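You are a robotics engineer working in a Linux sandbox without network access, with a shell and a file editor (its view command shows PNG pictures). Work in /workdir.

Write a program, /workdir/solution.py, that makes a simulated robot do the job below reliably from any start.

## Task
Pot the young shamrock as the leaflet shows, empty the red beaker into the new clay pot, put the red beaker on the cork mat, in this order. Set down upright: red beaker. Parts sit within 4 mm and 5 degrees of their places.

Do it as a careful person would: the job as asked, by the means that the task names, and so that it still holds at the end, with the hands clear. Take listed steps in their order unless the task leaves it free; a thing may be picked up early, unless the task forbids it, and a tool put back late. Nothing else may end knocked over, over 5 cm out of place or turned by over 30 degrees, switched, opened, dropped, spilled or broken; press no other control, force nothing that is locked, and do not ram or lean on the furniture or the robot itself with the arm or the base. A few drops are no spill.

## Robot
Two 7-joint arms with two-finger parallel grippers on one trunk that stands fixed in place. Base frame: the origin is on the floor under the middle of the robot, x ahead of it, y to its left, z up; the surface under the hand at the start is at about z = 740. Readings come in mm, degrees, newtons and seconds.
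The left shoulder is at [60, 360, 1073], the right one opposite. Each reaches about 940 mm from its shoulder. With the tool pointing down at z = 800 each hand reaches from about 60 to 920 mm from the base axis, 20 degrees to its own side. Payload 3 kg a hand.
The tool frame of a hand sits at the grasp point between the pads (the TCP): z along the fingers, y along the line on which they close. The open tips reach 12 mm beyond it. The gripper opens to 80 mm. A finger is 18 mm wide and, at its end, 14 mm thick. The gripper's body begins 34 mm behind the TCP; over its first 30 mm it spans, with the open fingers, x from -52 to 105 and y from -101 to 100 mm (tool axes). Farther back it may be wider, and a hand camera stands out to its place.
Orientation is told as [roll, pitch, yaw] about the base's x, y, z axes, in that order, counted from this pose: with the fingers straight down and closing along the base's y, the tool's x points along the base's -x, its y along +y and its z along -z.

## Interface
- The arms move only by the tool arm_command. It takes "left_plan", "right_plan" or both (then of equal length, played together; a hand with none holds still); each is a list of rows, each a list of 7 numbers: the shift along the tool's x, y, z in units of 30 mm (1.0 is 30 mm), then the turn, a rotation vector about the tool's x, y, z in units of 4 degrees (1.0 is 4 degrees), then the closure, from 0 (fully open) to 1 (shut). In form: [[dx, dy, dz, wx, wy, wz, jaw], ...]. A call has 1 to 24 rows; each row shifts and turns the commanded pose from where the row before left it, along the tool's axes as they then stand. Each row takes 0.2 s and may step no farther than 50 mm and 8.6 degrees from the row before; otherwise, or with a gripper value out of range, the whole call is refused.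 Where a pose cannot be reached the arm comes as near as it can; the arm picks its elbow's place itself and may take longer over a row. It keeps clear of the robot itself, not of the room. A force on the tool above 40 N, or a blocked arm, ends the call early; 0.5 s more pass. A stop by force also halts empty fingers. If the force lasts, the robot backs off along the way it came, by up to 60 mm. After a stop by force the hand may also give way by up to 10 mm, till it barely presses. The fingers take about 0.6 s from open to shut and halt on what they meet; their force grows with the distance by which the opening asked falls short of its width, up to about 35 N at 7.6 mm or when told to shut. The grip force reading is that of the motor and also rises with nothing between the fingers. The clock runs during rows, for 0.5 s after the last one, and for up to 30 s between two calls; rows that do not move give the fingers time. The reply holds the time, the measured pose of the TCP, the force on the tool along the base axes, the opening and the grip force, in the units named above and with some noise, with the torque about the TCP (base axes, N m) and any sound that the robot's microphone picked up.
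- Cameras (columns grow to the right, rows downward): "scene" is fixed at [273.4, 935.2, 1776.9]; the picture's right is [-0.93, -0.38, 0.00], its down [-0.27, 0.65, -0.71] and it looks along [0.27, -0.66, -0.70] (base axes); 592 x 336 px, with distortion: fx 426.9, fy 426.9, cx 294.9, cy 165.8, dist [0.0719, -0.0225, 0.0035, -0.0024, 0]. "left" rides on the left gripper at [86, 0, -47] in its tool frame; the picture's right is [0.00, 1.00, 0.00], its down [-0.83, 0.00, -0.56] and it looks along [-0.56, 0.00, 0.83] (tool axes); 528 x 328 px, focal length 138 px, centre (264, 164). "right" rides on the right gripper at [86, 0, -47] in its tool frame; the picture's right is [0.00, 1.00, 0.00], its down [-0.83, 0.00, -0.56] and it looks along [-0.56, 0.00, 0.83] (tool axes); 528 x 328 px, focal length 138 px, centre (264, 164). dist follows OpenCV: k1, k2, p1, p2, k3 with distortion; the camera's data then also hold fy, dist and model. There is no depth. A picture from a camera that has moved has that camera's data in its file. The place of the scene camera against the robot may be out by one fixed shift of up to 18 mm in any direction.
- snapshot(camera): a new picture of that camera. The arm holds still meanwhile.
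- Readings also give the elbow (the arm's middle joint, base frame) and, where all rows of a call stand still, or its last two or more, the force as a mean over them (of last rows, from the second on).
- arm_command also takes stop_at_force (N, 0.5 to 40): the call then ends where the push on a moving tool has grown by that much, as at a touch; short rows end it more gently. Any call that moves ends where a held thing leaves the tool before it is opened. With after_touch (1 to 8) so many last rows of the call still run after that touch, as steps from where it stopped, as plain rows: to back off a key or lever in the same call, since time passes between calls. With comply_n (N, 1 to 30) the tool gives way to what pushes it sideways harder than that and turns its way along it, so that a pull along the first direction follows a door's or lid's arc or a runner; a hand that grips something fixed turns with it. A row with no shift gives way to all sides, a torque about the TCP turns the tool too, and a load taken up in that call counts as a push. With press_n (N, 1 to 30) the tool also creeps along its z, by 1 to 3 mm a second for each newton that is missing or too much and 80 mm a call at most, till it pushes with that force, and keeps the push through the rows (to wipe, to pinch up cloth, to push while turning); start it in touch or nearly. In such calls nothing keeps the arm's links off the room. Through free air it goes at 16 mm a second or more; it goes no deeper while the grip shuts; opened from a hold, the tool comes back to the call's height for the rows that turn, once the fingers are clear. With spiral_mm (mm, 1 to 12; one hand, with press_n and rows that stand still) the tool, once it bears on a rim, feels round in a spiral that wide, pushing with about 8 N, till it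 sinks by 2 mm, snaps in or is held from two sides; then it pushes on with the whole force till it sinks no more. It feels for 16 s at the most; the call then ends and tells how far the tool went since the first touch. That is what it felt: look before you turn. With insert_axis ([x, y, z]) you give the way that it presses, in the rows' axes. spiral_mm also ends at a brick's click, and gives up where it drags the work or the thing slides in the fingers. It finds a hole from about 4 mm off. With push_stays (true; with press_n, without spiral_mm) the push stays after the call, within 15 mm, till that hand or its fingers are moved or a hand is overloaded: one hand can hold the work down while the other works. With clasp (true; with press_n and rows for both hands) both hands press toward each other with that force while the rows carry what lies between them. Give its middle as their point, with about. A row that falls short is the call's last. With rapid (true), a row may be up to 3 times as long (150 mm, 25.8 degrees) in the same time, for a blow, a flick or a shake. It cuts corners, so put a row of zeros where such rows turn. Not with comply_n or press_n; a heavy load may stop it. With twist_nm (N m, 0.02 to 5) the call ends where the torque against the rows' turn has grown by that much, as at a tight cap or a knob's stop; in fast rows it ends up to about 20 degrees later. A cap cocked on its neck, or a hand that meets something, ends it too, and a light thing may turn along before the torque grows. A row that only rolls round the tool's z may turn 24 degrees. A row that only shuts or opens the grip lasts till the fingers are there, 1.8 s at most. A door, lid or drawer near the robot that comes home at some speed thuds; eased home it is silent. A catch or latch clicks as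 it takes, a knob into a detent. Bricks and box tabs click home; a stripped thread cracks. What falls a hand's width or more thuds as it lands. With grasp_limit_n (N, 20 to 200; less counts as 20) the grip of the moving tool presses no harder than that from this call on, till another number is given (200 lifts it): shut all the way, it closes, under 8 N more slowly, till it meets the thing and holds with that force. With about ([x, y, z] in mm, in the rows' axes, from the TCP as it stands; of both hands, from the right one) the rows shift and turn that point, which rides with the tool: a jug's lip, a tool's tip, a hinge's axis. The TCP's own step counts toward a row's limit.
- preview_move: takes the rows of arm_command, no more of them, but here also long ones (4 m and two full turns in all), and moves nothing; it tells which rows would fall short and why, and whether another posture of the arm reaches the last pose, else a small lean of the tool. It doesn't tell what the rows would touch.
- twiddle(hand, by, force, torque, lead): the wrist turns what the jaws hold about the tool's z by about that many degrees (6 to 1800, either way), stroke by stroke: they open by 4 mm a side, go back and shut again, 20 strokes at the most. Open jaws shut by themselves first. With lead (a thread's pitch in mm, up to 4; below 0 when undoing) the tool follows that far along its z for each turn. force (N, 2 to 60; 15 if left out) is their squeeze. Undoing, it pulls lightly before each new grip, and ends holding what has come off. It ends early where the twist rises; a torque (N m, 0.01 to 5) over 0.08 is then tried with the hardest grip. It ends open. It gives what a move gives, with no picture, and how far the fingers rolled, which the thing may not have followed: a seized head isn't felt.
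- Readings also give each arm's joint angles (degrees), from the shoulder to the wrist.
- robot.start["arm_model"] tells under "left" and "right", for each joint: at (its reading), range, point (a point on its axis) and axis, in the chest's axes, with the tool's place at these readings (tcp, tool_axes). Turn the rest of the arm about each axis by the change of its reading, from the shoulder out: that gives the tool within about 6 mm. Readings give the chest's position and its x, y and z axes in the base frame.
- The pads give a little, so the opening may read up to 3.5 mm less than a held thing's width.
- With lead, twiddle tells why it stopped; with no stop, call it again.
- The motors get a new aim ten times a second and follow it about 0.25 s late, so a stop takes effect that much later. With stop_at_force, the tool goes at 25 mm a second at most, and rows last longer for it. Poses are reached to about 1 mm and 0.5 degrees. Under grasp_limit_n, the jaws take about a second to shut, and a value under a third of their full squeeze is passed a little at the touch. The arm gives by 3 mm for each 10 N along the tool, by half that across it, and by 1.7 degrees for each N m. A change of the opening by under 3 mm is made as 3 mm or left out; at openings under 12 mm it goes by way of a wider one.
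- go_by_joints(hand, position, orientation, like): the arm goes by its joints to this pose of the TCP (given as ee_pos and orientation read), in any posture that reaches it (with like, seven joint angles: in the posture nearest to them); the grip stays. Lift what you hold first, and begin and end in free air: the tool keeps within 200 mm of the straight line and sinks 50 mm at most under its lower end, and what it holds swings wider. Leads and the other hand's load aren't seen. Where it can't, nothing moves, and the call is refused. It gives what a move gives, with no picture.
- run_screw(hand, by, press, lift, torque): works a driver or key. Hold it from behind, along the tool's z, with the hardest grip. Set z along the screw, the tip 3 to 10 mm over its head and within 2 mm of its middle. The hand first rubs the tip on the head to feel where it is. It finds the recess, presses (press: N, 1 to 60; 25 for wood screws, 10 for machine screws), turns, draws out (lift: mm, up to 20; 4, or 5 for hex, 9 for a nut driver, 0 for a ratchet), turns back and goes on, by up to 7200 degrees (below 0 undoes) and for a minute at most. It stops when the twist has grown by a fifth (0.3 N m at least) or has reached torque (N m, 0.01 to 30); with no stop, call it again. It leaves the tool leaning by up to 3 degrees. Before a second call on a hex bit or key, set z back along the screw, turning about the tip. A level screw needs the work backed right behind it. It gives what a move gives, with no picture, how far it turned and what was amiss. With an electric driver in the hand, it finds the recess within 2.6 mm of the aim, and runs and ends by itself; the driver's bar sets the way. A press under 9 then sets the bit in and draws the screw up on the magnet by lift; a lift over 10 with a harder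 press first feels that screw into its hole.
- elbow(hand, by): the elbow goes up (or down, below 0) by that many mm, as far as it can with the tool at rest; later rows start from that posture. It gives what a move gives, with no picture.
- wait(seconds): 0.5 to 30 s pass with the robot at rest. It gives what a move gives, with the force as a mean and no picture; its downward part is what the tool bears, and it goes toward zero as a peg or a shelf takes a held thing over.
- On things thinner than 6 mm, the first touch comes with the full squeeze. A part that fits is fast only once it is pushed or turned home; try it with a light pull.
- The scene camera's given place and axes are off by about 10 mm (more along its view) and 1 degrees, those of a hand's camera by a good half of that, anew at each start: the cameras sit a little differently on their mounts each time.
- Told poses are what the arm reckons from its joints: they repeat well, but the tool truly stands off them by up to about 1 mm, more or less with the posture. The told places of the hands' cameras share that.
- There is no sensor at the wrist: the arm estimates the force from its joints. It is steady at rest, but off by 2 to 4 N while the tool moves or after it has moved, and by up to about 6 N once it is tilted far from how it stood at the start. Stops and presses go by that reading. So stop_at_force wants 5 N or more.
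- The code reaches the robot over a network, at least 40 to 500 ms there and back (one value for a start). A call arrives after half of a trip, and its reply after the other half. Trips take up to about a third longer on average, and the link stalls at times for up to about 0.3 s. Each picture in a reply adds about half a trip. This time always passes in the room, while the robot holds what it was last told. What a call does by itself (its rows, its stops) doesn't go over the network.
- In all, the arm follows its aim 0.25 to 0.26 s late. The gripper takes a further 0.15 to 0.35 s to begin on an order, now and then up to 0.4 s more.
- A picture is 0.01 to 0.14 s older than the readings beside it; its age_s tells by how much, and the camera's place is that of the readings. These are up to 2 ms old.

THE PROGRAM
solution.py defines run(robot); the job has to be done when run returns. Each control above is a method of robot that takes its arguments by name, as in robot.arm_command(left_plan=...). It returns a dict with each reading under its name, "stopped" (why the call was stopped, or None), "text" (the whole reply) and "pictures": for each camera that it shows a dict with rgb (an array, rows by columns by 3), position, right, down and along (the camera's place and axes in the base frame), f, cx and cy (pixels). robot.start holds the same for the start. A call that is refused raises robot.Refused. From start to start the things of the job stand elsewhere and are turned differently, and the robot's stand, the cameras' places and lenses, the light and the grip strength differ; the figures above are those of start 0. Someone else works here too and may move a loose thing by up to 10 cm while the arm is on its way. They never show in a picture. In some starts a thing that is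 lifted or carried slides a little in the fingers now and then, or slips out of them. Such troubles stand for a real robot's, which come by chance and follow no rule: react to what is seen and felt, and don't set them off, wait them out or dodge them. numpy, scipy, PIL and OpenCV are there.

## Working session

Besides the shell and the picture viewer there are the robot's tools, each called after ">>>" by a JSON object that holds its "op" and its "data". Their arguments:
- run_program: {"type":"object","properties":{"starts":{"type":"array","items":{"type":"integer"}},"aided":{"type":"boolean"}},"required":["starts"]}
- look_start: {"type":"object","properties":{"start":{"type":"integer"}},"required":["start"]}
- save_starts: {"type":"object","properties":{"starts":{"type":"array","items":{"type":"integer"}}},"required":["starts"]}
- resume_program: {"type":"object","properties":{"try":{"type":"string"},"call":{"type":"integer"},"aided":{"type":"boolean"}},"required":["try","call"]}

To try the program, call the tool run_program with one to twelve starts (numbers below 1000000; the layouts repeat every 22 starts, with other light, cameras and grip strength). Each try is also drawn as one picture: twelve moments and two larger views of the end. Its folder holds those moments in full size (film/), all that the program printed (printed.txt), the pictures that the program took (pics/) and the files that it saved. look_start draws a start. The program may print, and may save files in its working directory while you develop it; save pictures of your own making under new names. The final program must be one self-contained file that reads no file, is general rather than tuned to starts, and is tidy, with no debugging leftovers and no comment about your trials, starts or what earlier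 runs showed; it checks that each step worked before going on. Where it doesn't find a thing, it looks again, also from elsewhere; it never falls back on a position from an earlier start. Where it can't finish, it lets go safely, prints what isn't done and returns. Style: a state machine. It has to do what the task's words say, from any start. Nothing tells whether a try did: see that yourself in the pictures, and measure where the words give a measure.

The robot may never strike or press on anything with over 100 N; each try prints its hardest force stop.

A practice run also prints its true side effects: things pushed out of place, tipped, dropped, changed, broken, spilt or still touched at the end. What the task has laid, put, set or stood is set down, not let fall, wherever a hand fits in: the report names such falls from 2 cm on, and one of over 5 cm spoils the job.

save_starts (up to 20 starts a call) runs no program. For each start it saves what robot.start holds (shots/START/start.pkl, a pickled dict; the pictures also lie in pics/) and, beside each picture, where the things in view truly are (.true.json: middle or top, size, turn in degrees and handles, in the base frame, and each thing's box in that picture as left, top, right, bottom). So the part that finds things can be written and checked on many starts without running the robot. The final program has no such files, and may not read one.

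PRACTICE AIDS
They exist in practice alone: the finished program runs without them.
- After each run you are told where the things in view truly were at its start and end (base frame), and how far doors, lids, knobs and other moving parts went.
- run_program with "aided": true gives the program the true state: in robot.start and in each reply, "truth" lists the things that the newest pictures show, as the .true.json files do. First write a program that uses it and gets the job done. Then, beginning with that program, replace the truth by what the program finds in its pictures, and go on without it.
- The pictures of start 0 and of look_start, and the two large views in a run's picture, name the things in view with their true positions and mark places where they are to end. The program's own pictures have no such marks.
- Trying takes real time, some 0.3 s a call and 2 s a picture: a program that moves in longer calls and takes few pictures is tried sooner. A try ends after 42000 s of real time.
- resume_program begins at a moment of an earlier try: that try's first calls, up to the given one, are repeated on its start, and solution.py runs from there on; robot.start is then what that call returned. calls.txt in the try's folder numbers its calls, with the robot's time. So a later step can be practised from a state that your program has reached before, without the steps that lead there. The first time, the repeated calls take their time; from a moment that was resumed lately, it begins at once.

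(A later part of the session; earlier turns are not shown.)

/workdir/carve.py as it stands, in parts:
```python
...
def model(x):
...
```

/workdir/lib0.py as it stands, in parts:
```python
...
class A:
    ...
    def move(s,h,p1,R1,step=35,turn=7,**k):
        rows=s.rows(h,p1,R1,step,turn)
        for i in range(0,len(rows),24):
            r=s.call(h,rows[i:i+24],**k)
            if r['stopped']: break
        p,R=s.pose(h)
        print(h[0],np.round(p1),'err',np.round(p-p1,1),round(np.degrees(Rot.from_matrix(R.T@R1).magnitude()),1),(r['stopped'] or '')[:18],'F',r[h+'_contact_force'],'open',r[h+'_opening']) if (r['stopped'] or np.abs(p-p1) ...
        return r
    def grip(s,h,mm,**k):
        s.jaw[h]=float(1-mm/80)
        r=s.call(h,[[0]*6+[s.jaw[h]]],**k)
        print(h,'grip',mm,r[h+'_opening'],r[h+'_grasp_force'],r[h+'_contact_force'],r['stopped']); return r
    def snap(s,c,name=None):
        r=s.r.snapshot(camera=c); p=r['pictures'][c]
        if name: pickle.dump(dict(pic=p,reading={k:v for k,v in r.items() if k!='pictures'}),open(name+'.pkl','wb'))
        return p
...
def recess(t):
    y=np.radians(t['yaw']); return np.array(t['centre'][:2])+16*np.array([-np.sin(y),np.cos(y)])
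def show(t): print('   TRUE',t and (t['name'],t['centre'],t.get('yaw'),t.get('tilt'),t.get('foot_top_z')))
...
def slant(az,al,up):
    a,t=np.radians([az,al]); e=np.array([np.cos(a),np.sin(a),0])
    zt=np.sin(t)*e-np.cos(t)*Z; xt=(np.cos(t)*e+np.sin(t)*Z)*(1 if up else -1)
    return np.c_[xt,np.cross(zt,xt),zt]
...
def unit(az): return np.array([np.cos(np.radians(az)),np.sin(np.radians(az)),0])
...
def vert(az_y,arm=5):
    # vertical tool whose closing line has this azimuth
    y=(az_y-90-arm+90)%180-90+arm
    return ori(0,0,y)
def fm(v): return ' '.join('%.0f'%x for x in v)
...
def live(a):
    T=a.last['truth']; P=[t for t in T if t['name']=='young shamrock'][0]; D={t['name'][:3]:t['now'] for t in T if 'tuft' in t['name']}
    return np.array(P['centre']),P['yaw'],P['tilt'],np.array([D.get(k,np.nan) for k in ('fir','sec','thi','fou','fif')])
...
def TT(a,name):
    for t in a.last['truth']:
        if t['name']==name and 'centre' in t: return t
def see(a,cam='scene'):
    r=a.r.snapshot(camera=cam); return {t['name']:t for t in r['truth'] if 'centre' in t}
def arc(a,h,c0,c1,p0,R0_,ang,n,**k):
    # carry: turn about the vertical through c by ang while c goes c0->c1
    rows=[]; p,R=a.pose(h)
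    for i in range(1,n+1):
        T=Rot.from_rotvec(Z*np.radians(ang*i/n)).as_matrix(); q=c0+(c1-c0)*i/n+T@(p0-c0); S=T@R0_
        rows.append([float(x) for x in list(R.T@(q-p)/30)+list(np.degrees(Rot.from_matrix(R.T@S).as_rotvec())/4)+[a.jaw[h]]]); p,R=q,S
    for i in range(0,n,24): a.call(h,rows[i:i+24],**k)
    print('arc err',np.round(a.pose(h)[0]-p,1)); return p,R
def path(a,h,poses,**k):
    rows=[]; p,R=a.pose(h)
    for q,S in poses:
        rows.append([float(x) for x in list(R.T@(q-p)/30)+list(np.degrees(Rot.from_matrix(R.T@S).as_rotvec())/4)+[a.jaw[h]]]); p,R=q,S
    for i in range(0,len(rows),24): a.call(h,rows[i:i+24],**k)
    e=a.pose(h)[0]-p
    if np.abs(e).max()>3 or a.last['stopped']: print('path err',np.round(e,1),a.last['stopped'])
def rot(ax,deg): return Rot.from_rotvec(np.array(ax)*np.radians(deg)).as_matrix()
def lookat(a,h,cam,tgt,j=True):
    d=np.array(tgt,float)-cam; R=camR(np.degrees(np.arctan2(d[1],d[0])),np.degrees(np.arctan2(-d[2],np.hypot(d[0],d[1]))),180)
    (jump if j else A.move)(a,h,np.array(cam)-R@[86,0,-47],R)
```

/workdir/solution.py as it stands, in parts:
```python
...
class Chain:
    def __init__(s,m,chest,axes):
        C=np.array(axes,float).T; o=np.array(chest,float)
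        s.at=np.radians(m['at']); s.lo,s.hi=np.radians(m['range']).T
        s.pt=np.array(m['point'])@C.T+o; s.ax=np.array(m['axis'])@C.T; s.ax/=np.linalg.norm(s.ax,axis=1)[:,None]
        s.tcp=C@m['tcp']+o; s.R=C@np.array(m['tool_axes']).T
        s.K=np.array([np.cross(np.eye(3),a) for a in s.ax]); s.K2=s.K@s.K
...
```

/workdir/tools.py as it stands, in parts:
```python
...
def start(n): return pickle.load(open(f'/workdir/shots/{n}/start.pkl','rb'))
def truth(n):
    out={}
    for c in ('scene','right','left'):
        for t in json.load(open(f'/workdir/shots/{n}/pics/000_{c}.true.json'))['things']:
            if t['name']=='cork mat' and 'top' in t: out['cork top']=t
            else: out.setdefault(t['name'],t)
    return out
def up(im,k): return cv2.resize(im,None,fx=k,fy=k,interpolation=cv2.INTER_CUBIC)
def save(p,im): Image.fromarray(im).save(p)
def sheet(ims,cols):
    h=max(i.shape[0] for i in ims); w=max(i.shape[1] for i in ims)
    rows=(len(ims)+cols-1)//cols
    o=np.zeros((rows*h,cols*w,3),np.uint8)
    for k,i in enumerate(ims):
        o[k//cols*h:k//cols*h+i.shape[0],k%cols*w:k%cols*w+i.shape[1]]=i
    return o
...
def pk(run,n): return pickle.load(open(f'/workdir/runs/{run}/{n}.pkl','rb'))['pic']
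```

```bash
cd /workdir; cat lib0.py > solution.py; cat >> solution.py <<'E'
def run(robot):
    a=A(robot); h='right'; a.last=robot.wait(seconds=.5); a.jaw={'left':0.,'right':1.}
    pot=np.array([692.,52,0]); al=82
    a.grip('left',80); lookat(a,'left',[600,215,900],[692,52,870]); a.snap('left','l0')
    p,R=a.pose(h); a.move(h,p+20*Z,R,step=8); a.move(h,p+90*Z,R)
    az=68; Rg=slant(az,al,1); e=unit(az+90); ax=np.cross(Z,e); off=-2*unit(az)+75*Z-(29*e+140*Z)
    def pose(t):
        T=rot(ax,t); lip=pot-(35+max(0,80-t)*.9)*e+Z*max(920,830+140*np.cos(np.radians(t))); return lip+T@off,T@Rg
    a.move(h,*pose(0)); path(a,h,[pose(t) for t in range(6,91,6)]); path(a,h,[pose(t) for t in range(93,109,3)]); t=108
    for t1 in (114,118,122,126,130,134,138,144,150):
        path(a,h,[pose(x) for x in np.linspace(t,t1,3)[1:]]); t=t1
        a.snap('left','l%d'%t); print(t,fm(a.last['right_joint angles']),live(a) if t>118 else '',a.last['text'][-200:] if t==126 else '')
        if t in (130,138,150): a.snap(h,'r%d'%t); a.snap('left')
    path(a,h,[pose(x) for x in range(144,-1,-6)])
    a.snap('left','lend')
    p,R=a.pose(h); b=np.array(see(a,h)['red beaker']['centre'])
    p,R=arc(a,h,b,np.array([589,-290,b[2]]),p,R,0,12)
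    a.move(h,p-(b[2]-826)*Z,R); a.move(h,p-(b[2]-812)*Z,R,step=2,stop_at_force=6); a.grip(h,80); p,R=a.pose(h); a.move(h,p-R[:,2]*55,R,step=15); a.move(h,p-R[:,2]*55+180*Z,R)
    lookat(a,h,[580,-290,960],[589,-290,740]); a.snap(h,'b')
    p,R=a.pose('left'); a.move('left',p+130*Z,R); lookat(a,'left',[640,80,1000],[692,52,800]); a.snap('left','p1')
E
```

```text
(no output)
```

>>> {"op": "resume_program", "data": {"try": "runs/028_start4", "call": 165, "aided": true}}

```text
start 4: the program ran to its end; ended at 222 s after 48 calls; force stops 0; side effects: spilled 10 ml or g; something was spilt; picture: runs/032_start4/film.png
truly, at the start (base frame, mm): wooden pot stand middle [677.0, 42.0, 750.0], turned -63.0 degrees; yellow name label middle [623.0, -138.0, 769.0], turned -99.0 degrees; glazed saucer middle [651.0, 270.0, 753.0], turned -168.0 degrees; new clay pot middle [854.0, 396.0, 783.0], turned 87.0 degrees; drainage disc middle [583.0, 439.0, 746.0], turned -116.0 degrees; coir disc middle [717.0, 411.0, 747.0], turned 50.0 degrees; young shamrock middle [745.0, -314.0, 763.0], turned 125.0 degrees; red beaker middle [787.0, -162.0, 810.0], turned 85.0 degrees; cork mat top [589.0, -290.0, 745.0], turned -87.0 degrees; first young leaf tuft middle [722.0, -296.0, 830.0], turned to 0.0 degrees (shut -45.0, open 60.0); second young leaf tuft middle [723.0, -330.0, 834.0], turned to 0.0 degrees (shut -45.0, open 60.0); fifth young leaf tuft middle [754.0, -288.0, 834.0], turned to 0.0 degrees (shut -45.0, open 60.0); third young leaf tuft middle [754.0, -338.0, 838.0], turned to 0.0 degrees (shut -45.0, open 60.0); fourth young leaf tuft middle [772.0, -314.0, 836.0], turned to 0.0 degrees (shut -45.0, open 60.0); little label block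 middle [623.0, -138.0, 750.0], turned -99.0 degrees; cork mat middle [589.0, -290.0, 743.0], turned -87.0 degrees
truly, at the end (base frame, mm): wooden pot stand middle [677.0, 45.0, 750.0], turned -63.0 degrees; yellow name label middle [600.0, 5.0, 769.0], turned -63.0 degrees; glazed saucer middle [690.0, 52.0, 759.0], turned -169.0 degrees; new clay pot middle [691.0, 53.0, 795.0], turned 48.0 degrees; young shamrock middle [692.0, 51.0, 807.0], turned -179.0 degrees; red beaker middle [589.0, -290.0, 816.0], turned 79.0 degrees; cork mat top [589.0, -290.0, 745.0], turned -87.0 degrees; third young leaf tuft middle [718.0, 44.0, 882.0], turned to 1.0 degrees (shut -45.0, open 60.0); fourth young leaf tuft middle [708.0, 73.0, 879.0], turned to 1.4 degrees (shut -45.0, open 60.0); second young leaf tuft middle [693.0, 22.0, 878.0], turned to 1.5 degrees (shut -45.0, open 60.0); fifth young leaf tuft middle [676.0, 73.0, 878.0], turned to 1.1 degrees (shut -45.0, open 60.0); first young leaf tuft middle [663.0, 42.0, 873.0], turned to 1.8 degrees (shut -45.0, open 60.0); cork mat middle [589.0, -290.0, 743.0], turned -87.0 degrees; little label block middle [623.0, -138.0, 750.0], turned -99.0 degrees; leaflet middle [1065.0, 14.0, 873.0], turned -83.0 degrees
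truly, parts that move: first young leaf tuft turns from -45 (shut) to 60 (open) degrees: 0 at the start, -0.7 to 2.1 on the way, 1.8 at the end; second young leaf tuft turns from -45 (shut) to 60 (open) degrees: 0 at the start, -0.6 to 3 on the way, 1.5 at the end; fifth young leaf tuft turns from -45 (shut) to 60 (open) degrees: 0 at the start, -0.6 to 2.7 on the way, 1.1 at the end; third young leaf tuft turns from -45 (shut) to 60 (open) degrees: 0 at the start, 0 to 5.3 on the way, 1 at the end; fourth young leaf tuft turns from -45 (shut) to 60 (open) degrees: 0 at the start, 0 to 5.5 on the way, 1.4 at the end
left grip 80 79.9 0.1 [2.2, 0.5, 0.5] None
114 20 43 1 92 132 60 -83  
118 20 42 1 93 132 60 -87  
122 21 42 1 94 133 61 -91 (array([693.,  50., 807.]), -178.0, 0, array([2.1, 1.7, 4.4, 5.4, 2.6])) 
126 21 41 0 95 133 61 -95 (array([693.,  50., 807.]), -178.0, 0, array([1.9, 2.6, 4.5, 3.5, 1.3])) 11.0, -262.1, 1257.3]
right joints allow a turn about the tool's z of: [220.0, -120.0]
chest position: [0.0, -0.0, 1073.0]
chest axes: [[1.0, 0.0, -0.0001], [0.0, 1.0, 0.0001], [0.0001, -0.0001, 1.0]]
130 22 41 0 95 133 62 -99 (array([693.,  50., 807.]), -178.0, 0, array([1.9, 2.4, 1.9, 2.6, 1.2])) 
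134 22 40 -0 96 134 63 -103 (array([693.,  50., 807.]), -178.0, 0, array([1.9, 2.3, 1.7, 2.5, 1.3])) 
138 22 39 -1 97 134 64 -108 (array([693.,  50., 807.]), -178.0, 0, array([1.9, 1.9, 1.6, 2.1, 1.3])) 
144 23 39 -1 98 134 65 -114 (array([693.,  50., 807.]), -178.0, 0, array([1.9, 1.8, 1.4, 2. , 1.3])) 
150 24 38 -2 99 134 66 -120 (array([693.,  50., 807.]), -178.0, 0, array([1.9, 1.7, 1.3, 1.9, 1.3])) 
arc err [-0.4  0.1  0.6]
r [ 588. -292.  817.] err [-0.3  0.6  4.6] 0.3 stopped in row 7 ( F [-4.2, -2.5, 1.0] open 54.3
right grip 80 79.9 0.1 [-4.4, -2.2, 0.9] None
```

```bash
cd /workdir; python3 -c "
from tools import *
r='032_start4'
ims=[up(np.ascontiguousarray(pk(r,n)['rgb'][::-1,::-1][30:300,130:400]),2) for n in ['l114','l118','l122','l126','l130','l138','l150','p1','b']]
save('tmp/a.png',sheet(ims,3))"
```

```text
(no output)
```

View /workdir/tmp/a.png

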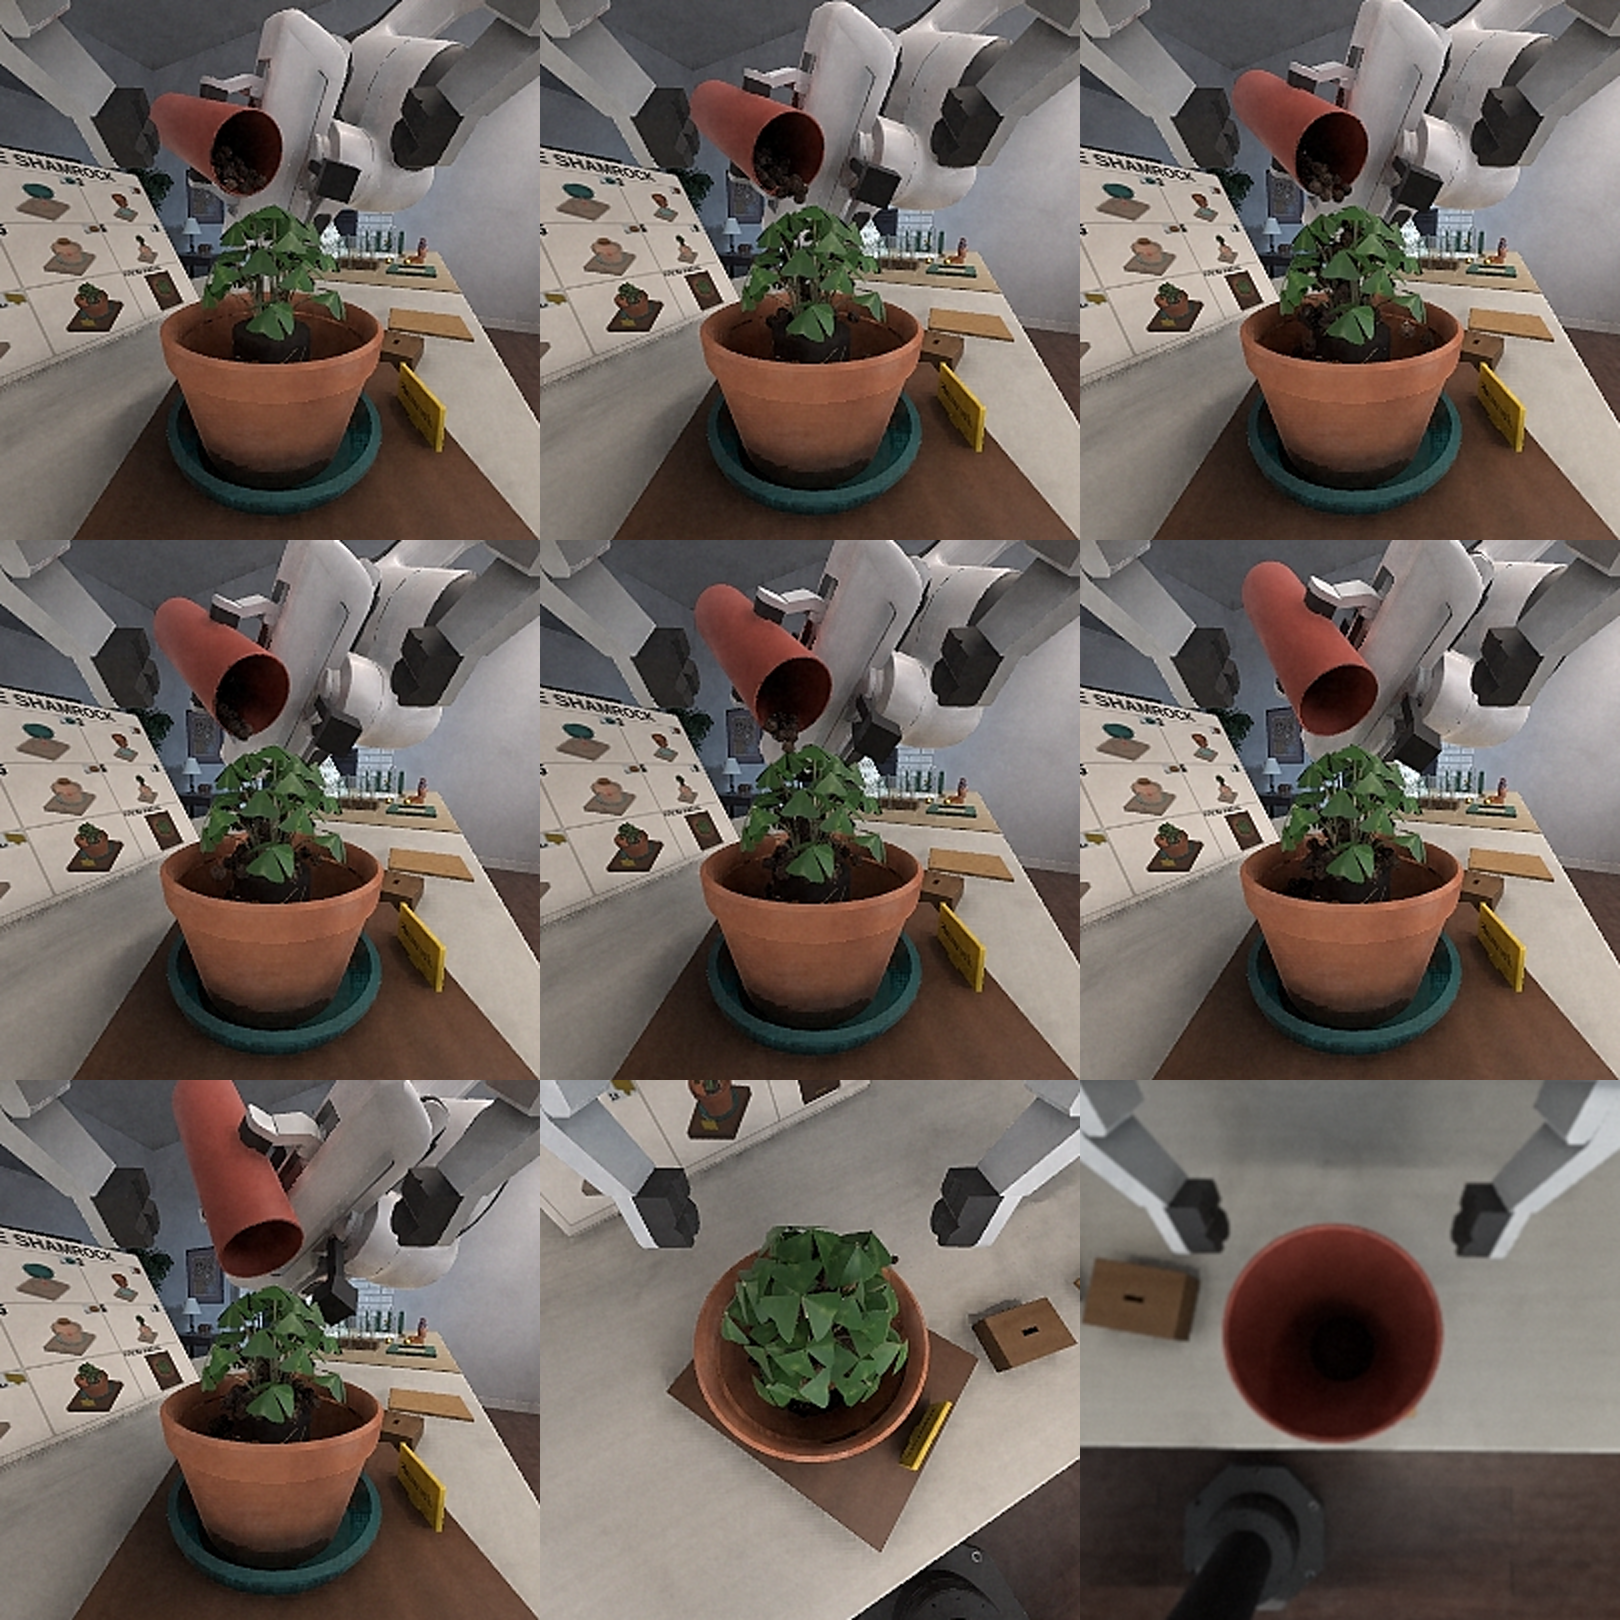

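```bash
cd /workdir
python3 -c "
from tools import *
for n in range(26):
    T=truth(n); s=T['wooden pot stand']; print(n,s['centre'],s['yaw'],T['red beaker']['centre'][2],T['coir disc']['centre'][2],start(n)['chest position'])
"
cat lib0.py > solution.py; cat >> solution.py <<'E'
def run(robot):
    a=A(robot); h='left'
    T={t['name']:t for t in robot.start['truth'] if 'centre' in t}; s=T['wooden pot stand']; c=np.r_[recess(s),0]
    az=min([s['yaw']+k for k in (0,90,180)],key=lambda z:np.linalg.norm(c+78*unit(z)-[60,360,0]))
    R=vert(az); p=c+77.7*unit(az)+Z*760
    a.move(h,p+Z*200,R); a.grip(h,50); a.move(h,p+Z*40,R); T=see(a,h); s=T['wooden pot stand']; show(s); c=np.r_[recess(s),0]; p=c+77.7*unit(az)+Z*760
    a.move(h,p+Z*40,R); a.move(h,p,R,step=8); a.grip(h,0); a.snap(h,'g'); show(TT(a,'wooden pot stand'))
    b=np.array(s['centre'],float)
    p,R=arc(a,h,b,b+[-70,10,0],p,R,45,16); show(TT(a,'wooden pot stand')); print(b+[-70,10,0],s['yaw']+45,a.last['left_contact_force'],a.last['left_opening'])
    a.move(h,p+Z*20,R,step=5);show(TT(a,'wooden pot stand')); print(a.last['left_contact_force'],a.last['left_opening']); a.move(h,p,R,step=4)
    a.grip(h,50); a.move(h,p+Z*200,R); a.snap('scene')
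E
```

```text
0 [799.0, -62.0, 750.0] -110.0 810.0 747.0 [-0.1, -0.1, 1072.9]
1 [815.0, -55.0, 750.0] -97.0 810.0 747.0 [0.1, -0.0, 1072.9]
2 [787.0, 32.0, 750.0] 7.0 810.0 747.0 [0.1, -0.1, 1073.1]
3 [741.0, 20.0, 750.0] -89.0 810.0 747.0 [0.1, -0.1, 1073.0]
4 [677.0, 42.0, 750.0] -63.0 810.0 747.0 [-0.1, 0.1, 1073.0]
5 [825.0, -74.0, 750.0] -103.0 810.0 747.0 [0.1, 0.0, 1072.9]
6 [777.0, -128.0, 750.0] 170.0 810.0 747.0 [0.1, -0.0, 1073.0]
7 [790.0, 17.0, 750.0] -84.0 810.0 747.0 [0.1, -0.0, 1073.0]
8 [644.0, -73.0, 750.0] -92.0 810.0 747.0 [-0.2, 0.2, 1073.0]
9 [608.0, 9.0, 750.0] -2.0 810.0 747.0 [-0.1, 0.1, 1073.1]
10 [811.0, -81.0, 750.0] -161.0 810.0 747.0 [-0.1, -0.0, 1073.0]
11 [816.0, -64.0, 750.0] -80.0 810.0 747.0 [0.0, 0.1, 1073.1]
12 [731.0, 28.0, 750.0] 70.0 810.0 747.0 [-0.1, -0.1, 1073.0]
13 [805.0, -172.0, 750.0] -81.0 810.0 747.0 [-0.1, -0.0, 1073.3]
14 [766.0, -48.0, 750.0] -84.0 810.0 747.0 [-0.1, -0.0, 1073.1]
15 [812.0, -82.0, 750.0] -110.0 810.0 747.0 [-0.0, 0.1, 1073.0]
16 [788.0, -122.0, 750.0] -96.0 810.0 747.0 [0.1, -0.0, 1073.0]
17 [769.0, -23.0, 750.0] -91.0 810.0 747.0 [0.1, 0.2, 1073.2]
18 [814.0, -247.0, 750.0] -133.0 810.0 747.0 [-0.0, -0.1, 1073.0]
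19 [766.0, 30.0, 750.0] -2.0 810.0 747.0 [0.2, 0.2, 1072.9]
20 [770.0, 21.0, 750.0] 105.0 810.0 747.0 [0.1, -0.1, 1073.0]
21 [764.0, -71.0, 750.0] -89.0 810.0 747.0 [-0.0, -0.0, 1073.2]
22 [799.0, -62.0, 750.0] -110.0 810.0 747.0 [-0.1, 0.0, 1072.9]
23 [815.0, -55.0, 750.0] -97.0 810.0 747.0 [-0.0, -0.1, 1073.0]
24 [787.0, 32.0, 750.0] 7.0 810.0 747.0 [0.1, -0.0, 1072.8]
25 [741.0, 20.0, 750.0] -89.0 810.0 747.0 [0.2, 0.2, 1073.0]
```

>>> {"op": "run_program", "data": {"starts": [20], "aided": true}}

```text
start 20: the program ran to its end; ended at 25 s after 14 calls; force stops 0; side effects: none; picture: runs/033_start20/film.png
truly, at the start (base frame, mm): wooden pot stand middle [770.0, 21.0, 750.0], turned 105.0 degrees; yellow name label middle [630.0, -148.0, 769.0], turned -67.0 degrees; glazed saucer middle [631.0, 238.0, 753.0], turned 103.0 degrees; new clay pot middle [842.0, 262.0, 783.0], turned -101.0 degrees; drainage disc middle [567.0, 405.0, 746.0], turned 18.0 degrees; coir disc middle [696.0, 391.0, 747.0], turned -16.0 degrees; young shamrock middle [827.0, -150.0, 763.0], turned 113.0 degrees; red beaker middle [718.0, -236.0, 810.0], turned 0.0 degrees; cork mat top [608.0, -316.0, 745.0], turned -79.0 degrees; cork mat middle [608.0, -316.0, 743.0], turned -79.0 degrees; little label block middle [630.0, -148.0, 750.0], turned -67.0 degrees; second young leaf tuft middle [801.0, -162.0, 834.0], turned to 0.0 degrees (shut -45.0, open 60.0); third young leaf tuft middle [829.0, -176.0, 838.0], turned to 0.0 degrees (shut -45.0, open 60.0); first young leaf tuft middle [808.0, -127.0, 830.0], turned to 0.0 degrees (shut -45.0, open 60.0)
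truly, at the end (base frame, mm): wooden pot stand middle [703.0, 28.0, 750.0], turned 149.0 degrees; yellow name label middle [630.0, -148.0, 769.0], turned -67.0 degrees; glazed saucer middle [631.0, 238.0, 753.0], turned 103.0 degrees; new clay pot middle [842.0, 262.0, 783.0], turned -101.0 degrees; drainage disc middle [567.0, 405.0, 746.0], turned 18.0 degrees; coir disc middle [696.0, 391.0, 747.0], turned -16.0 degrees; young shamrock middle [827.0, -150.0, 763.0], turned 113.0 degrees; red beaker middle [718.0, -236.0, 810.0], turned 0.0 degrees; cork mat top [608.0, -316.0, 745.0], turned -79.0 degrees; first young leaf tuft middle [808.0, -127.0, 830.0], turned to 0.0 degrees (shut -45.0, open 60.0); second young leaf tuft middle [801.0, -162.0, 834.0], turned to 0.0 degrees (shut -45.0, open 60.0); little label block middle [630.0, -148.0, 750.0], turned -67.0 degrees; fifth young leaf tuft middle [841.0, -128.0, 834.0], turned to 0.0 degrees (shut -45.0, open 60.0); third young leaf tuft middle [829.0, -176.0, 838.0], turned to 0.0 degrees (shut -45.0, open 60.0); fourth young leaf tuft middle [853.0, -157.0, 836.0], turned to 0.0 degrees (shut -45.0, open 60.0); cork mat middle [608.0, -316.0, 743.0], turned -79.0 degrees
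truly, parts that move: second young leaf tuft turns from -45 (shut) to 60 (open) degrees: 0 at the start, 0 to 0 on the way, 0 at the end; third young leaf tuft turns from -45 (shut) to 60 (open) degrees: 0 at the start, 0 to 0 on the way, 0 at the end; first young leaf tuft turns from -45 (shut) to 60 (open) degrees: 0 at the start, 0 to 0 on the way, 0 at the end; fifth young leaf tuft turns from -45 (shut) to 60 (open) degrees: 0 at the start, 0 to 0 on the way, 0 at the end; fourth young leaf tuft turns from -45 (shut) to 60 (open) degrees: 0 at the start, 0 to 0 on the way, 0 at the end
left grip 50 49.9 0.0 [0.8, -0.5, -0.1] None
   TRUE ('wooden pot stand', [770.0, 21.0, 750.0], 105.0, 0, [740.0, 761.0])
left grip 0 20.5 43.1 [-3.1, -1.2, -0.6] None
   TRUE ('wooden pot stand', [770.0, 21.0, 750.0], 105.0, 0, [740.0, 761.0])
arc err [ 0.9 -0.4 -0.3]
   TRUE ('wooden pot stand', [703.0, 29.0, 751.0], 150.0, 0, [740.0, 762.0])
[700.  31. 750.] 150.0 [-0.3, -0.1, 1.0] 20.5
   TRUE ('wooden pot stand', [702.0, 30.0, 773.0], 150.0, 0, [761.0, 784.0])
[-0.2, 0.0, -3.9] 20.5
left grip 50 50.5 0.1 [1.0, -0.9, 1.2] None
```

```bash
cd /workdir
sed -n '/^def run/,$p' runs/007_start4/solution.py | head -70; sed -n '/^def run/,$p' runs/026_start4/solution.py; sed -n '/^def run/,$p' runs/027_start4/solution.py; grep -l leaflet shots/*/pics/*.true.json | head -30; python3 -c "
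from tools import *
s=start(0); print(s.keys()); print({k:(v if k!='rgb' else v.shape) for k,v in s['pictures']['left'].items()})"
```

```text
def run(robot):
    a=A(robot); h='left'
    a.move('right',[480,-450,1100],ori())
    def rimmove(name,r,z,tilt,over,az1,az2,zp,tag,F):
        t=a.T(name,h); p,R=rim(t['centre'],r,740+z,az1,tilt,1)
        a.grip(h,30)
        a.move(h,p+Z*120,R); t=a.T(name,h); p,R=rim(t['centre'],r,740+z,az1,tilt,1)
        p=p+R[:,2]*(over-12)
        a.move(h,p-R[:,2]*35,R); a.move(h,p,R,step=10)
        a.grip(h,0); show(a.T(name,h))
        a.move(h,p+Z*60,R,step=15); show(a.T(name,h,tag+'_held'))
        c=recess(a.T('wooden pot stand',h) or a.T('wooden pot stand','scene')); p,R=rim(c,r,zp+z,az2,tilt,1); p=p+R[:,2]*(over-12)
        a.move(h,p+Z*60,R); show(a.T(name,h,tag+'_over'))
        a.move(h,p+Z*25,R); a.move(h,p-Z*6,R,step=3,stop_at_force=F); show(a.T(name,h,tag+'_down'))
        a.grip(h,14); show(a.T(name,h))
        p,R=a.pose(h); a.move(h,p-R[:,2]*40,R,step=15); a.move(h,p+Z*120,R); show(a.T(name,h,tag+'_end'))
    rimmove('glazed saucer',68.7,26.4,27,14,90,90,746,'saucer',8)
    rimmove('new clay pot',67.5,86,7,17,130,90,752,'pot',6)
    for name,th in (('drainage disc',12),('coir disc',13)):
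        R=ori(0,0,90)
        a.grip(h,80)
        a.move(h,[600,400,950],ori(0,0,45))
        c=a.T(name,h)['centre']
        a.move(h,[c[0],c[1],860],R)
        for z in (840,820,800,780):
            c=a.T(name,h)['centre']; print(z+20,c); a.move(h,[c[0],c[1],z],R)
        a.move(h,[c[0],c[1],740+th+12-8],R,step=10)
        a.grip(h,0,grasp_limit_n=200)
        a.move(h,[c[0],c[1],900],R,step=20); show(a.T(name,h,name[:4]+'_held'))
        R=ori(); a.move(h,[690,50,900],R); c=a.T('new clay pot',h)['centre']
        a.move(h,[c[0],c[1],820],R); a.move(h,[c[0],c[1],805],R,step=3,stop_at_force=5); show(a.T(name,h,name[:4]+'_down'))
        a.grip(h,60); a.call(h,[[0]*6+[a.jaw[h]]]*2); show(a.T(name,h,name[:4]+'_end'))
        a.move(h,[c[0],c[1],900],R); a.T(name,h,name[:4]+'_top')
    a.move(h,[480,400,1100],ori())
    print('first half done')
    h='right'; a.verbose=True; name='young shamrock'
    a.move(h,[700,-314,950],ori()); c=a.T(name,h)['centre']
    def tufts(pic=None):
        r=a.r.snapshot(camera=h)
        if pic: pickle.dump(dict(pic=r['pictures'][h]),open(pic+'.pkl','wb'))
        print('  ',[(t.get('now') if 'now' in t else (t['centre'],t['tilt'])) for t in r['truth'] if 'tuft' in t['name'] or t['name']==name])
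    for z in (880,840,825,810,795,783):
        a.move(h,[c[0],c[1],z],ori(),step=6); tufts('plant%d'%z)
    a.grip(h,0,grasp_limit_n=20); tufts()
    a.move(h,[c[0],c[1],940],ori(),step=15); tufts('plant_held')
    a.move(h,[690,50,940],ori()); c=a.T('new clay pot',h)['centre']
    a.move(h,[c[0],c[1],845],ori(),step=15); a.move(h,[c[0],c[1],820],ori(),step=3,stop_at_force=5); tufts('plant_down')
    a.grip(h,72); tufts()
    a.move(h,[c[0],c[1],930],ori(),step=8); tufts('plant_end')
    a.move(h,[c[0]-20,c[1],930],ori(),step=8); tufts()
def run(robot):
    a=A(robot); h='right'
    print(a.pose('left')[0],a.pose('right')[0],a.last['right_joint angles'])
    p,R=a.pose('left'); a.move('left',[p[0],p[1],1000],R); a.move('left',[520,380,1050],R)
    a.move(h,[700,-200,1050],ori()); T=see(a,h); T.update(see(a))
    for t in T.values(): show(t)
    P=T['young shamrock']; c=np.array(P['centre']); az=P['yaw']+17
    R=slant(az+180-11,24,0); p=np.array([c[0],c[1],844])+13*unit(az)-1.5*unit(az+90)
    jump(a,h,p-R[:,2]*40+40*Z,R); a.move(h,p-R[:,2]*40,R); a.snap(h,'pre'); a.move(h,p,R,step=12); a.grip(h,0,grasp_limit_n=20); a.snap(h,'held')
    a.move(h,p+15*Z,R,step=8); a.move(h,p+170*Z,R); a.snap(h,'up'); print(state(a,h))
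    c1=state(a,h)[0]; pot=np.array(T['new clay pot']['centre']); tgt=np.array([pot[0],pot[1],c1[2]])
    p,R=arc(a,h,c1,tgt,a.pose(h)[0],R,60,20); print(state(a,h,'over'))
    dz=state(a,h)[0][2]-807
    a.move(h,p-(dz-15)*Z,R,step=25); print(state(a,h,'low')); a.move(h,p-(dz-.3)*Z,R,step=4); print(state(a,h,'down'))
    a.grip(h,50); a.grip(h,80); print(state(a,h,'open')); p,R=a.pose(h); a.move(h,p-R[:,2]*50,R,step=15); print(state(a,h,'free'))
    a.move(h,p-R[:,2]*50+60*Z,R); 
    for t in see(a,h).values(): show(t)
def run(robot):
    a=A(robot); h='right'; T={t['name']:t for t in robot.start['truth'] if 'centre' in t}
    a.last=robot.wait(seconds=.5); a.jaw[h]=0.
    L=T['yellow name label']; S=T['wooden pot stand']; c=np.array(L['centre'])
    R=slant(L['yaw']+90,20,0); p=np.array([c[0],c[1],785])
    a.move(h,p+130*Z,R); a.move(h,p-R[:,2]*45,R); a.snap(h,'pre'); a.grip(h,70); a.move(h,p,R,step=12); a.grip(h,0,grasp_limit_n=20); a.snap(h,'held'); show(TT(a,'yellow name label'))
    a.move(h,p+20*Z,R,step=5); a.move(h,p+50*Z,R); a.snap(h,'up'); show(see(a,h)['yellow name label'])
    s=np.array(S['centre'])+87.5*unit(S['yaw']-90); c1=np.array(see(a,h)['yellow name label']['centre']); s[2]=c1[2]
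    p,R=arc(a,h,c1,s,a.pose(h)[0],R,S['yaw']-L['yaw'],10); print(s); show(see(a,h)['yellow name label'])
    a.move(h,p-32*Z,R,step=10); a.snap(h,'over'); show(see(a,h)['yellow name label'])
    a.verbose=True
    a.move(h,p-53*Z,R,step=2,stop_at_force=6); a.snap(h,'down'); show(see(a,h)['yellow name label'])
    a.grip(h,68); p,R=a.pose(h); a.move(h,p-R[:,2]*50,R,step=15); a.snap(h,'free'); show(see(a,h)['yellow name label']); a.grip(h,80)
    a.move(h,p-R[:,2]*50+130*Z,R)
    B=np.array(T['red beaker']['centre']); R=camR(0,80,180); cam=B+[-25,0,160]; a.move(h,cam-R@[86,0,-47],R); a.snap(h,'beaker')
dict_keys(['stopped', 'text', 'time_s', 'left_ee_pos', 'left_orientation', 'left_contact_force', 'left_wrist_torque', 'left_opening', 'left_grasp_force', 'left_joint angles', 'left_elbow', 'right_ee_pos', 'right_orientation', 'right_contact_force', 'right_wrist_torque', 'right_opening', 'right_grasp_force', 'right_joint angles', 'right_elbow', 'chest position', 'chest axes', 'pictures', 'arm_model'])
{'position': array([ 440.5,  160.5, 1245.7]), 'right': array([-4.e-04,  1.e+00,  6.e-04]), 'down': array([ 0.826 , -0.    ,  0.5636]), 'along': array([ 5.636e-01,  7.000e-04, -8.260e-01]), 'f': 138.4, 'cx': 264.0, 'cy': 164.0, 'age_s': 0.026, 'rgb': (328, 528, 3)}
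```

```bash
mkdir -p /workdir/src; cd /workdir; cat > src/00_head.py <<'E'
"""Pot the young shamrock as the leaflet shows, pour the soil in, and put the beaker on the cork mat.

The job is a state machine (class Job). It rests on a model of the things on the table (World), on the hand
cameras that keep this model up to date (Eyes), on a planner that picks grips and paths in it (Planner), and on
the two arms (Arm). Lengths are in mm and angles in degrees, joint angles in radians. A pose is a 4 x 4 matrix in
the base frame; the pose of a thing is that of the middle of its foot.
"""
from collections import namedtuple
from itertools import product

import cv2
import numpy as np
from scipy.ndimage import map_coordinates
from scipy.optimize import least_squares
from scipy.spatial.transform import Rotation

# ---------------------------------------------------------------------------------------------------- geometry

TABLE = 740.0
UP = np.array([0.0, 0.0, 1.0])
POINTING_DOWN = np.diag([-1.0, 1.0, -1.0])


def heading(azimuth):
    """The level unit vector at this azimuth."""
    return np.array([np.cos(np.radians(azimuth)), np.sin(np.radians(azimuth)), 0.0])


def bearing(vector):
    """The azimuth of a vector."""
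    return np.degrees(np.arctan2(vector[1], vector[0]))


def wrapped(angle):
    return (angle + 180.0) % 360.0 - 180.0


def frame(position=(0.0, 0.0, 0.0), axes=np.eye(3)):
    pose = np.eye(4)
    pose[:3, :3], pose[:3, 3] = axes, position
    return pose


def turning(vector):
    """The rotation matrix of a rotation vector."""
    return Rotation.from_rotvec(np.radians(vector)).as_matrix()


def upright(x=0.0, y=0.0, z=0.0, yaw=0.0):
    return frame((x, y, z), turning(UP * yaw))


def shifted(pose, offset):
    return frame(offset) @ pose


def backed(pose, distance):
    """A tool pose, drawn back along the fingers."""
    return pose @ frame((0.0, 0.0, -distance))


def inverse(pose):
    return np.linalg.inv(pose)


def place_of(pose):
    return pose[..., :3, 3]


def yaw_of(pose):
    return bearing(pose[:3, 0])


def tilt_of(pose):
    return np.degrees(np.arccos(np.clip(pose[2, 2], -1.0, 1.0)))


def apply(pose, points):
    """Points given in a frame, or in each of a stack of frames, as seen from outside."""
    return points @ np.swapaxes(pose[..., :3, :3], -1, -2) + pose[..., None, :3, 3]


def turn_between(first, second):
    """The rotation vector that leads from one pose to another, in the axes of the first."""
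    return np.degrees(Rotation.from_matrix(first[:3, :3].T @ second[:3, :3]).as_rotvec())


def apart(first, second):
    """The distance and the angle between two poses."""
    return np.linalg.norm(place_of(first) - place_of(second)), np.linalg.norm(turn_between(first, second))


def blend(first, second, share):
    return frame(place_of(first) + share * (place_of(second) - place_of(first)),
                 first[:3, :3] @ turning(share * turn_between(first, second)))


def leaning(azimuth, lean, camera_up=False):
    """Tool axes with the fingers leaning from straight down toward an azimuth; the jaws close level."""
    ahead, angle = heading(azimuth), np.radians(lean)
    along = np.sin(angle) * ahead - np.cos(angle) * UP
    camera = (np.cos(angle) * ahead + np.sin(angle) * UP) * (1 if camera_up else -1)
    return np.column_stack([camera, np.cross(along, camera), along])


def unit(vectors):
    return vectors / np.maximum(np.linalg.norm(vectors, axis=-1, keepdims=True), 1e-9)


E
cat > src/20_arm.py <<'E'
# -------------------------------------------------------------------------------------------------------- arms

class Chain:
    """The kinematics of one arm, for many postures at once."""

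    def __init__(self, model, chest, chest_axes):
        axes, origin = np.array(chest_axes, float).T, np.array(chest, float)
        self.at = np.radians(model["at"])
        self.low, self.high = np.radians(model["range"]).T
        self.points = np.array(model["point"]) @ axes.T + origin
        self.axes = unit(np.array(model["axis"]) @ axes.T)
        self.tool = frame(axes @ model["tcp"] + origin, axes @ np.array(model["tool_axes"]).T)
        self.cross = np.array([np.cross(np.eye(3), axis) for axis in self.axes])
        self.shoulder = self.points[0]

    def forward(self, joints):
        """The tool's poses, and a point on each joint's axis with its direction."""
        count = len(joints)
        turned, moved = np.tile(np.eye(3), (count, 1, 1)), np.zeros((count, 3))
        points, axes = np.empty((count, 7, 3)), np.empty((count, 7, 3))
        for j, cross in enumerate(self.cross):
            points[:, j], axes[:, j] = turned @ self.points[j] + moved, turned @ self.axes[j]
            angle = (joints[:, j] - self.at[j])[:, None, None]
            turned = turned @ (np.eye(3) + np.sin(angle) * cross + (1 - np.cos(angle)) * (cross @ cross))
            moved = points[:, j] - turned @ self.points[j]
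        poses = np.tile(np.eye(4), (count, 1, 1))
        poses[:, :3, :3], poses[:, :3, 3] = turned, moved
        return poses @ self.tool, points, axes

    def converge(self, joints, goals, rounds):
        """Postures near the given ones that reach the goals with the elbow up, and whether they do."""
        joints = joints.copy()
        for left in range(rounds, -1, -1):
            poses, points, axes = self.forward(joints)
            twist = Rotation.from_matrix(goals[..., :3, :3] @ np.swapaxes(poses[:, :3, :3], 1, 2)).as_rotvec()
            error = np.hstack([(place_of(goals) - place_of(poses)) / 300, twist])
            size = np.linalg.norm(error, axis=1)
            if not left:
                return joints, size < 0.004
            error *= np.minimum(1.0, 0.4 / np.maximum(size, 1e-9))[:, None]
            effect = np.concatenate([np.cross(axes, place_of(poses)[:, None] - points) / 300, axes], axis=2)
            drift = np.zeros_like(joints)
            drift[:, 2] = -0.2 * joints[:, 2] * (left > 2)
            error -= np.einsum("nj,njk->nk", drift, effect)
            normal = np.swapaxes(effect, 1, 2) @ effect + 1e-3 * np.eye(6)
            joints += drift + (effect @ np.linalg.solve(normal, error[..., None]))[..., 0]
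            joints[:, :6] = np.clip(joints[:, :6], self.low[:6], self.high[:6])

    def strain(self, joints):
        """How awkward postures are; infinite next to a joint's stop, a stretched elbow or a straight wrist."""
        room = np.degrees(np.minimum(joints - self.low, self.high - joints))
        room[:, 3] = np.minimum(room[:, 3], np.degrees(joints[:, 3]) - 32)
        room[:, 5] = np.minimum(room[:, 5], np.degrees(joints[:, 5]) - 8)
        return np.where(room.min(axis=1) > 7, ((14 / np.maximum(room, 1.0)) ** 2).sum(axis=1), np.inf)

    def solve(self, goals):
        """The easiest posture for each goal, and its strain."""
        wrists = np.radians([0.0, 100.0, -100.0])
        goals = np.repeat(goals, len(wrists), axis=0)
        reach = place_of(backed(goals, 200)) - self.shoulder
        seeds = np.tile(np.radians([0.0, 20.0, 0.0, 95.0, 0.0, 85.0, 0.0]), (len(goals), 1))
        seeds[:, 0] = np.arctan2(reach[:, 1], reach[:, 0]) * self.axes[0, 2]
        seeds[:, 4] = np.resize(wrists, len(goals))
        poses, _, axes = self.forward(seeds)
        roll = np.swapaxes(poses[:, :3, :3], 1, 2) @ goals[:, :3, :3]
        sense = np.sum(axes[:, 6] * poses[:, :3, 2], axis=1)
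        seeds[:, 6] = sense * np.arctan2(roll[:, 1, 0] - roll[:, 0, 1], roll[:, 0, 0] + roll[:, 1, 1])
        joints, reached = self.converge(seeds, goals, 24)
        joints[:, 6] = (joints[:, 6] - self.low[6]) % (2 * np.pi) + self.low[6]
        strain = np.where(reached, self.strain(joints), np.inf).reshape(-1, len(wrists))
        best = strain.argmin(axis=1)
        each = np.arange(len(best))
        return joints.reshape(-1, len(wrists), 7)[each, best], strain[each, best]

    def trace(self, joints, poses):
        """The postures on a way through these poses, and the worst strain on it."""
        postures, joints = [], joints[None]
        for pose in poses:
            joints, reached = self.converge(joints, pose, 7)
            if not reached[0]:
                return None, np.inf
            postures.append(joints[0])
        postures = np.array(postures)
        return postures, self.strain(postures).max()


class Arm:
    """One arm with its gripper. Both arms share one dict that holds the newest readings."""

    def __init__(self, robot, side, readings):
        self.robot, self.side, self.readings = robot, side, readings
        self.chain = Chain(readings["arm_model"][side], readings["chest position"], readings["chest axes"])
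        self.outward = np.sign(self.chain.shoulder[1])
        self.closure = 0.0

    def read(self, name):
        return self.readings[self.side + "_" + name]

    @property
    def pose(self):
        axes = Rotation.from_euler("xyz", self.read("orientation"), degrees=True).as_matrix() @ POINTING_DOWN
        return frame(self.read("ee_pos"), axes)

    @property
    def joints(self):
        return np.radians(self.read("joint angles"))

    @property
    def opening(self):
        return self.read("opening")

    def command(self, rows, **options):
        self.readings.update(self.robot.arm_command(**{self.side + "_plan": rows}, **options))

    def follow(self, poses, step=30.0, turn=6.0, **options):
        """Move through the poses, at most so far in a row, easing in and out. True if the tool got there."""
        track = [self.pose] + list(poses)
        efforts = [max(*np.divide(apart(a, b), (step, turn)), 1e-3) for a, b in zip(track, track[1:])]
        marks = np.concatenate([[0.0], np.cumsum(efforts)])
        calls = int(np.ceil(marks[-1] / 22))
        count = int(np.ceil(marks[-1] / calls + 1.6))
        pace = np.minimum(1.0, np.minimum(np.arange(1, count + 1), np.arange(count, 0, -1)) / 2.5)
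        for call in range(calls):
            rows, last = [], self.pose
            for mark in (call + np.cumsum(pace) / pace.sum()) * marks[-1] / calls:
                leg = min(np.searchsorted(marks, mark), len(efforts)) - 1
                pose = blend(track[leg], track[leg + 1], (mark - marks[leg]) / efforts[leg])
                shift = last[:3, :3].T @ (place_of(pose) - place_of(last))
                rows.append([*(shift / 30).tolist(), *(turn_between(last, pose) / 4).tolist(), self.closure])
                last = pose
            self.command(rows, **options)
            distance, angle = apart(self.pose, last)
            if self.readings["stopped"] or distance > 5 or angle > 3:
                return False
        return True

    def swing(self, pose, joints):
        """Go by the joints to a pose, in the posture nearest to the given one. True if the tool got there."""
        angles = Rotation.from_matrix(pose[:3, :3] @ POINTING_DOWN).as_euler("xyz", degrees=True)
        try:
            self.readings.update(self.robot.go_by_joints(hand=self.side, position=place_of(pose).tolist(),
                                                         orientation=angles.tolist(),
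                                                         like=np.degrees(joints).tolist()))
        except self.robot.Refused:
            return False
        distance, angle = apart(self.pose, pose)
        return distance < 8 and angle < 4

    def set_jaws(self, opening, **options):
        self.closure = float(np.clip(1 - opening / 80, 0.0, 1.0))
        self.command([[0.0] * 6 + [self.closure]], **options)


E
cat > /tmp/survey_tail.py <<'E'
import pickle
def run(robot):
    rd=dict(robot.start); arms=[Arm(robot,s,rd) for s in ('left','right')]; out=[]
    for a in arms:
        s=a.outward
        for cam,az,lean in [((570,330,1080),0,0),((700,430,1040),-80,5),((570,60,1080),-15,-8),((730,-10,1040),75,0),((500,200,980),-25,22)]:
            R=leaning(az*s,lean); P=frame(np.array(cam)*[1,s,1]-R@[86,0,-47],R)
            q,st=a.chain.solve(P[None]); ok=a.follow([P],45,8); r=robot.snapshot(camera=a.side)
            print(ok,st.round(1),np.round(np.degrees(q[0]-a.joints)),end=' | ')
            out.append(dict(side=a.side,pic=r['pictures'][a.side],pose=a.pose,opening=a.opening,truth=r.get('truth')))
        P=frame((430,s*480,1120),leaning(0,0)); q,st=a.chain.solve(P[None]); t=rd['time_s']; print(a.swing(P,q[0]),rd['time_s']-t)
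    pickle.dump(out,open('survey.pkl','wb'))
E
cat src/00_head.py src/20_arm.py /tmp/survey_tail.py > solution.py; python3 -c "
exec(open('solution.py').read())
from tools import start
s=start(0)
for h in ('left','right'):
    a=Arm(None,h,s); q,st=a.chain.solve(a.pose[None]); print(np.degrees(q).round(1),st,np.degrees(a.joints).round(1),apart(a.chain.forward(a.joints[None])[0][0],a.pose))
"
```

```text
[[ 23.   -9.9   0.2 110.9   0.   79.   23.2]] [0.15862287] [ 17.4 -10.    5.4 110.9   0.9  79.   22.6] (np.float64(0.5186470938862381), np.float64(0.08847070715440308))
[[ 1.270e+01 -1.480e+01  2.000e-01  1.284e+02  1.000e-01  6.640e+01
   1.290e+01]] [0.22004028] [  5.7 -14.9   6.7 128.4   1.9  66.4  11.4] (np.float64(0.27375175292481313), np.float64(0.028524304118222595))
```

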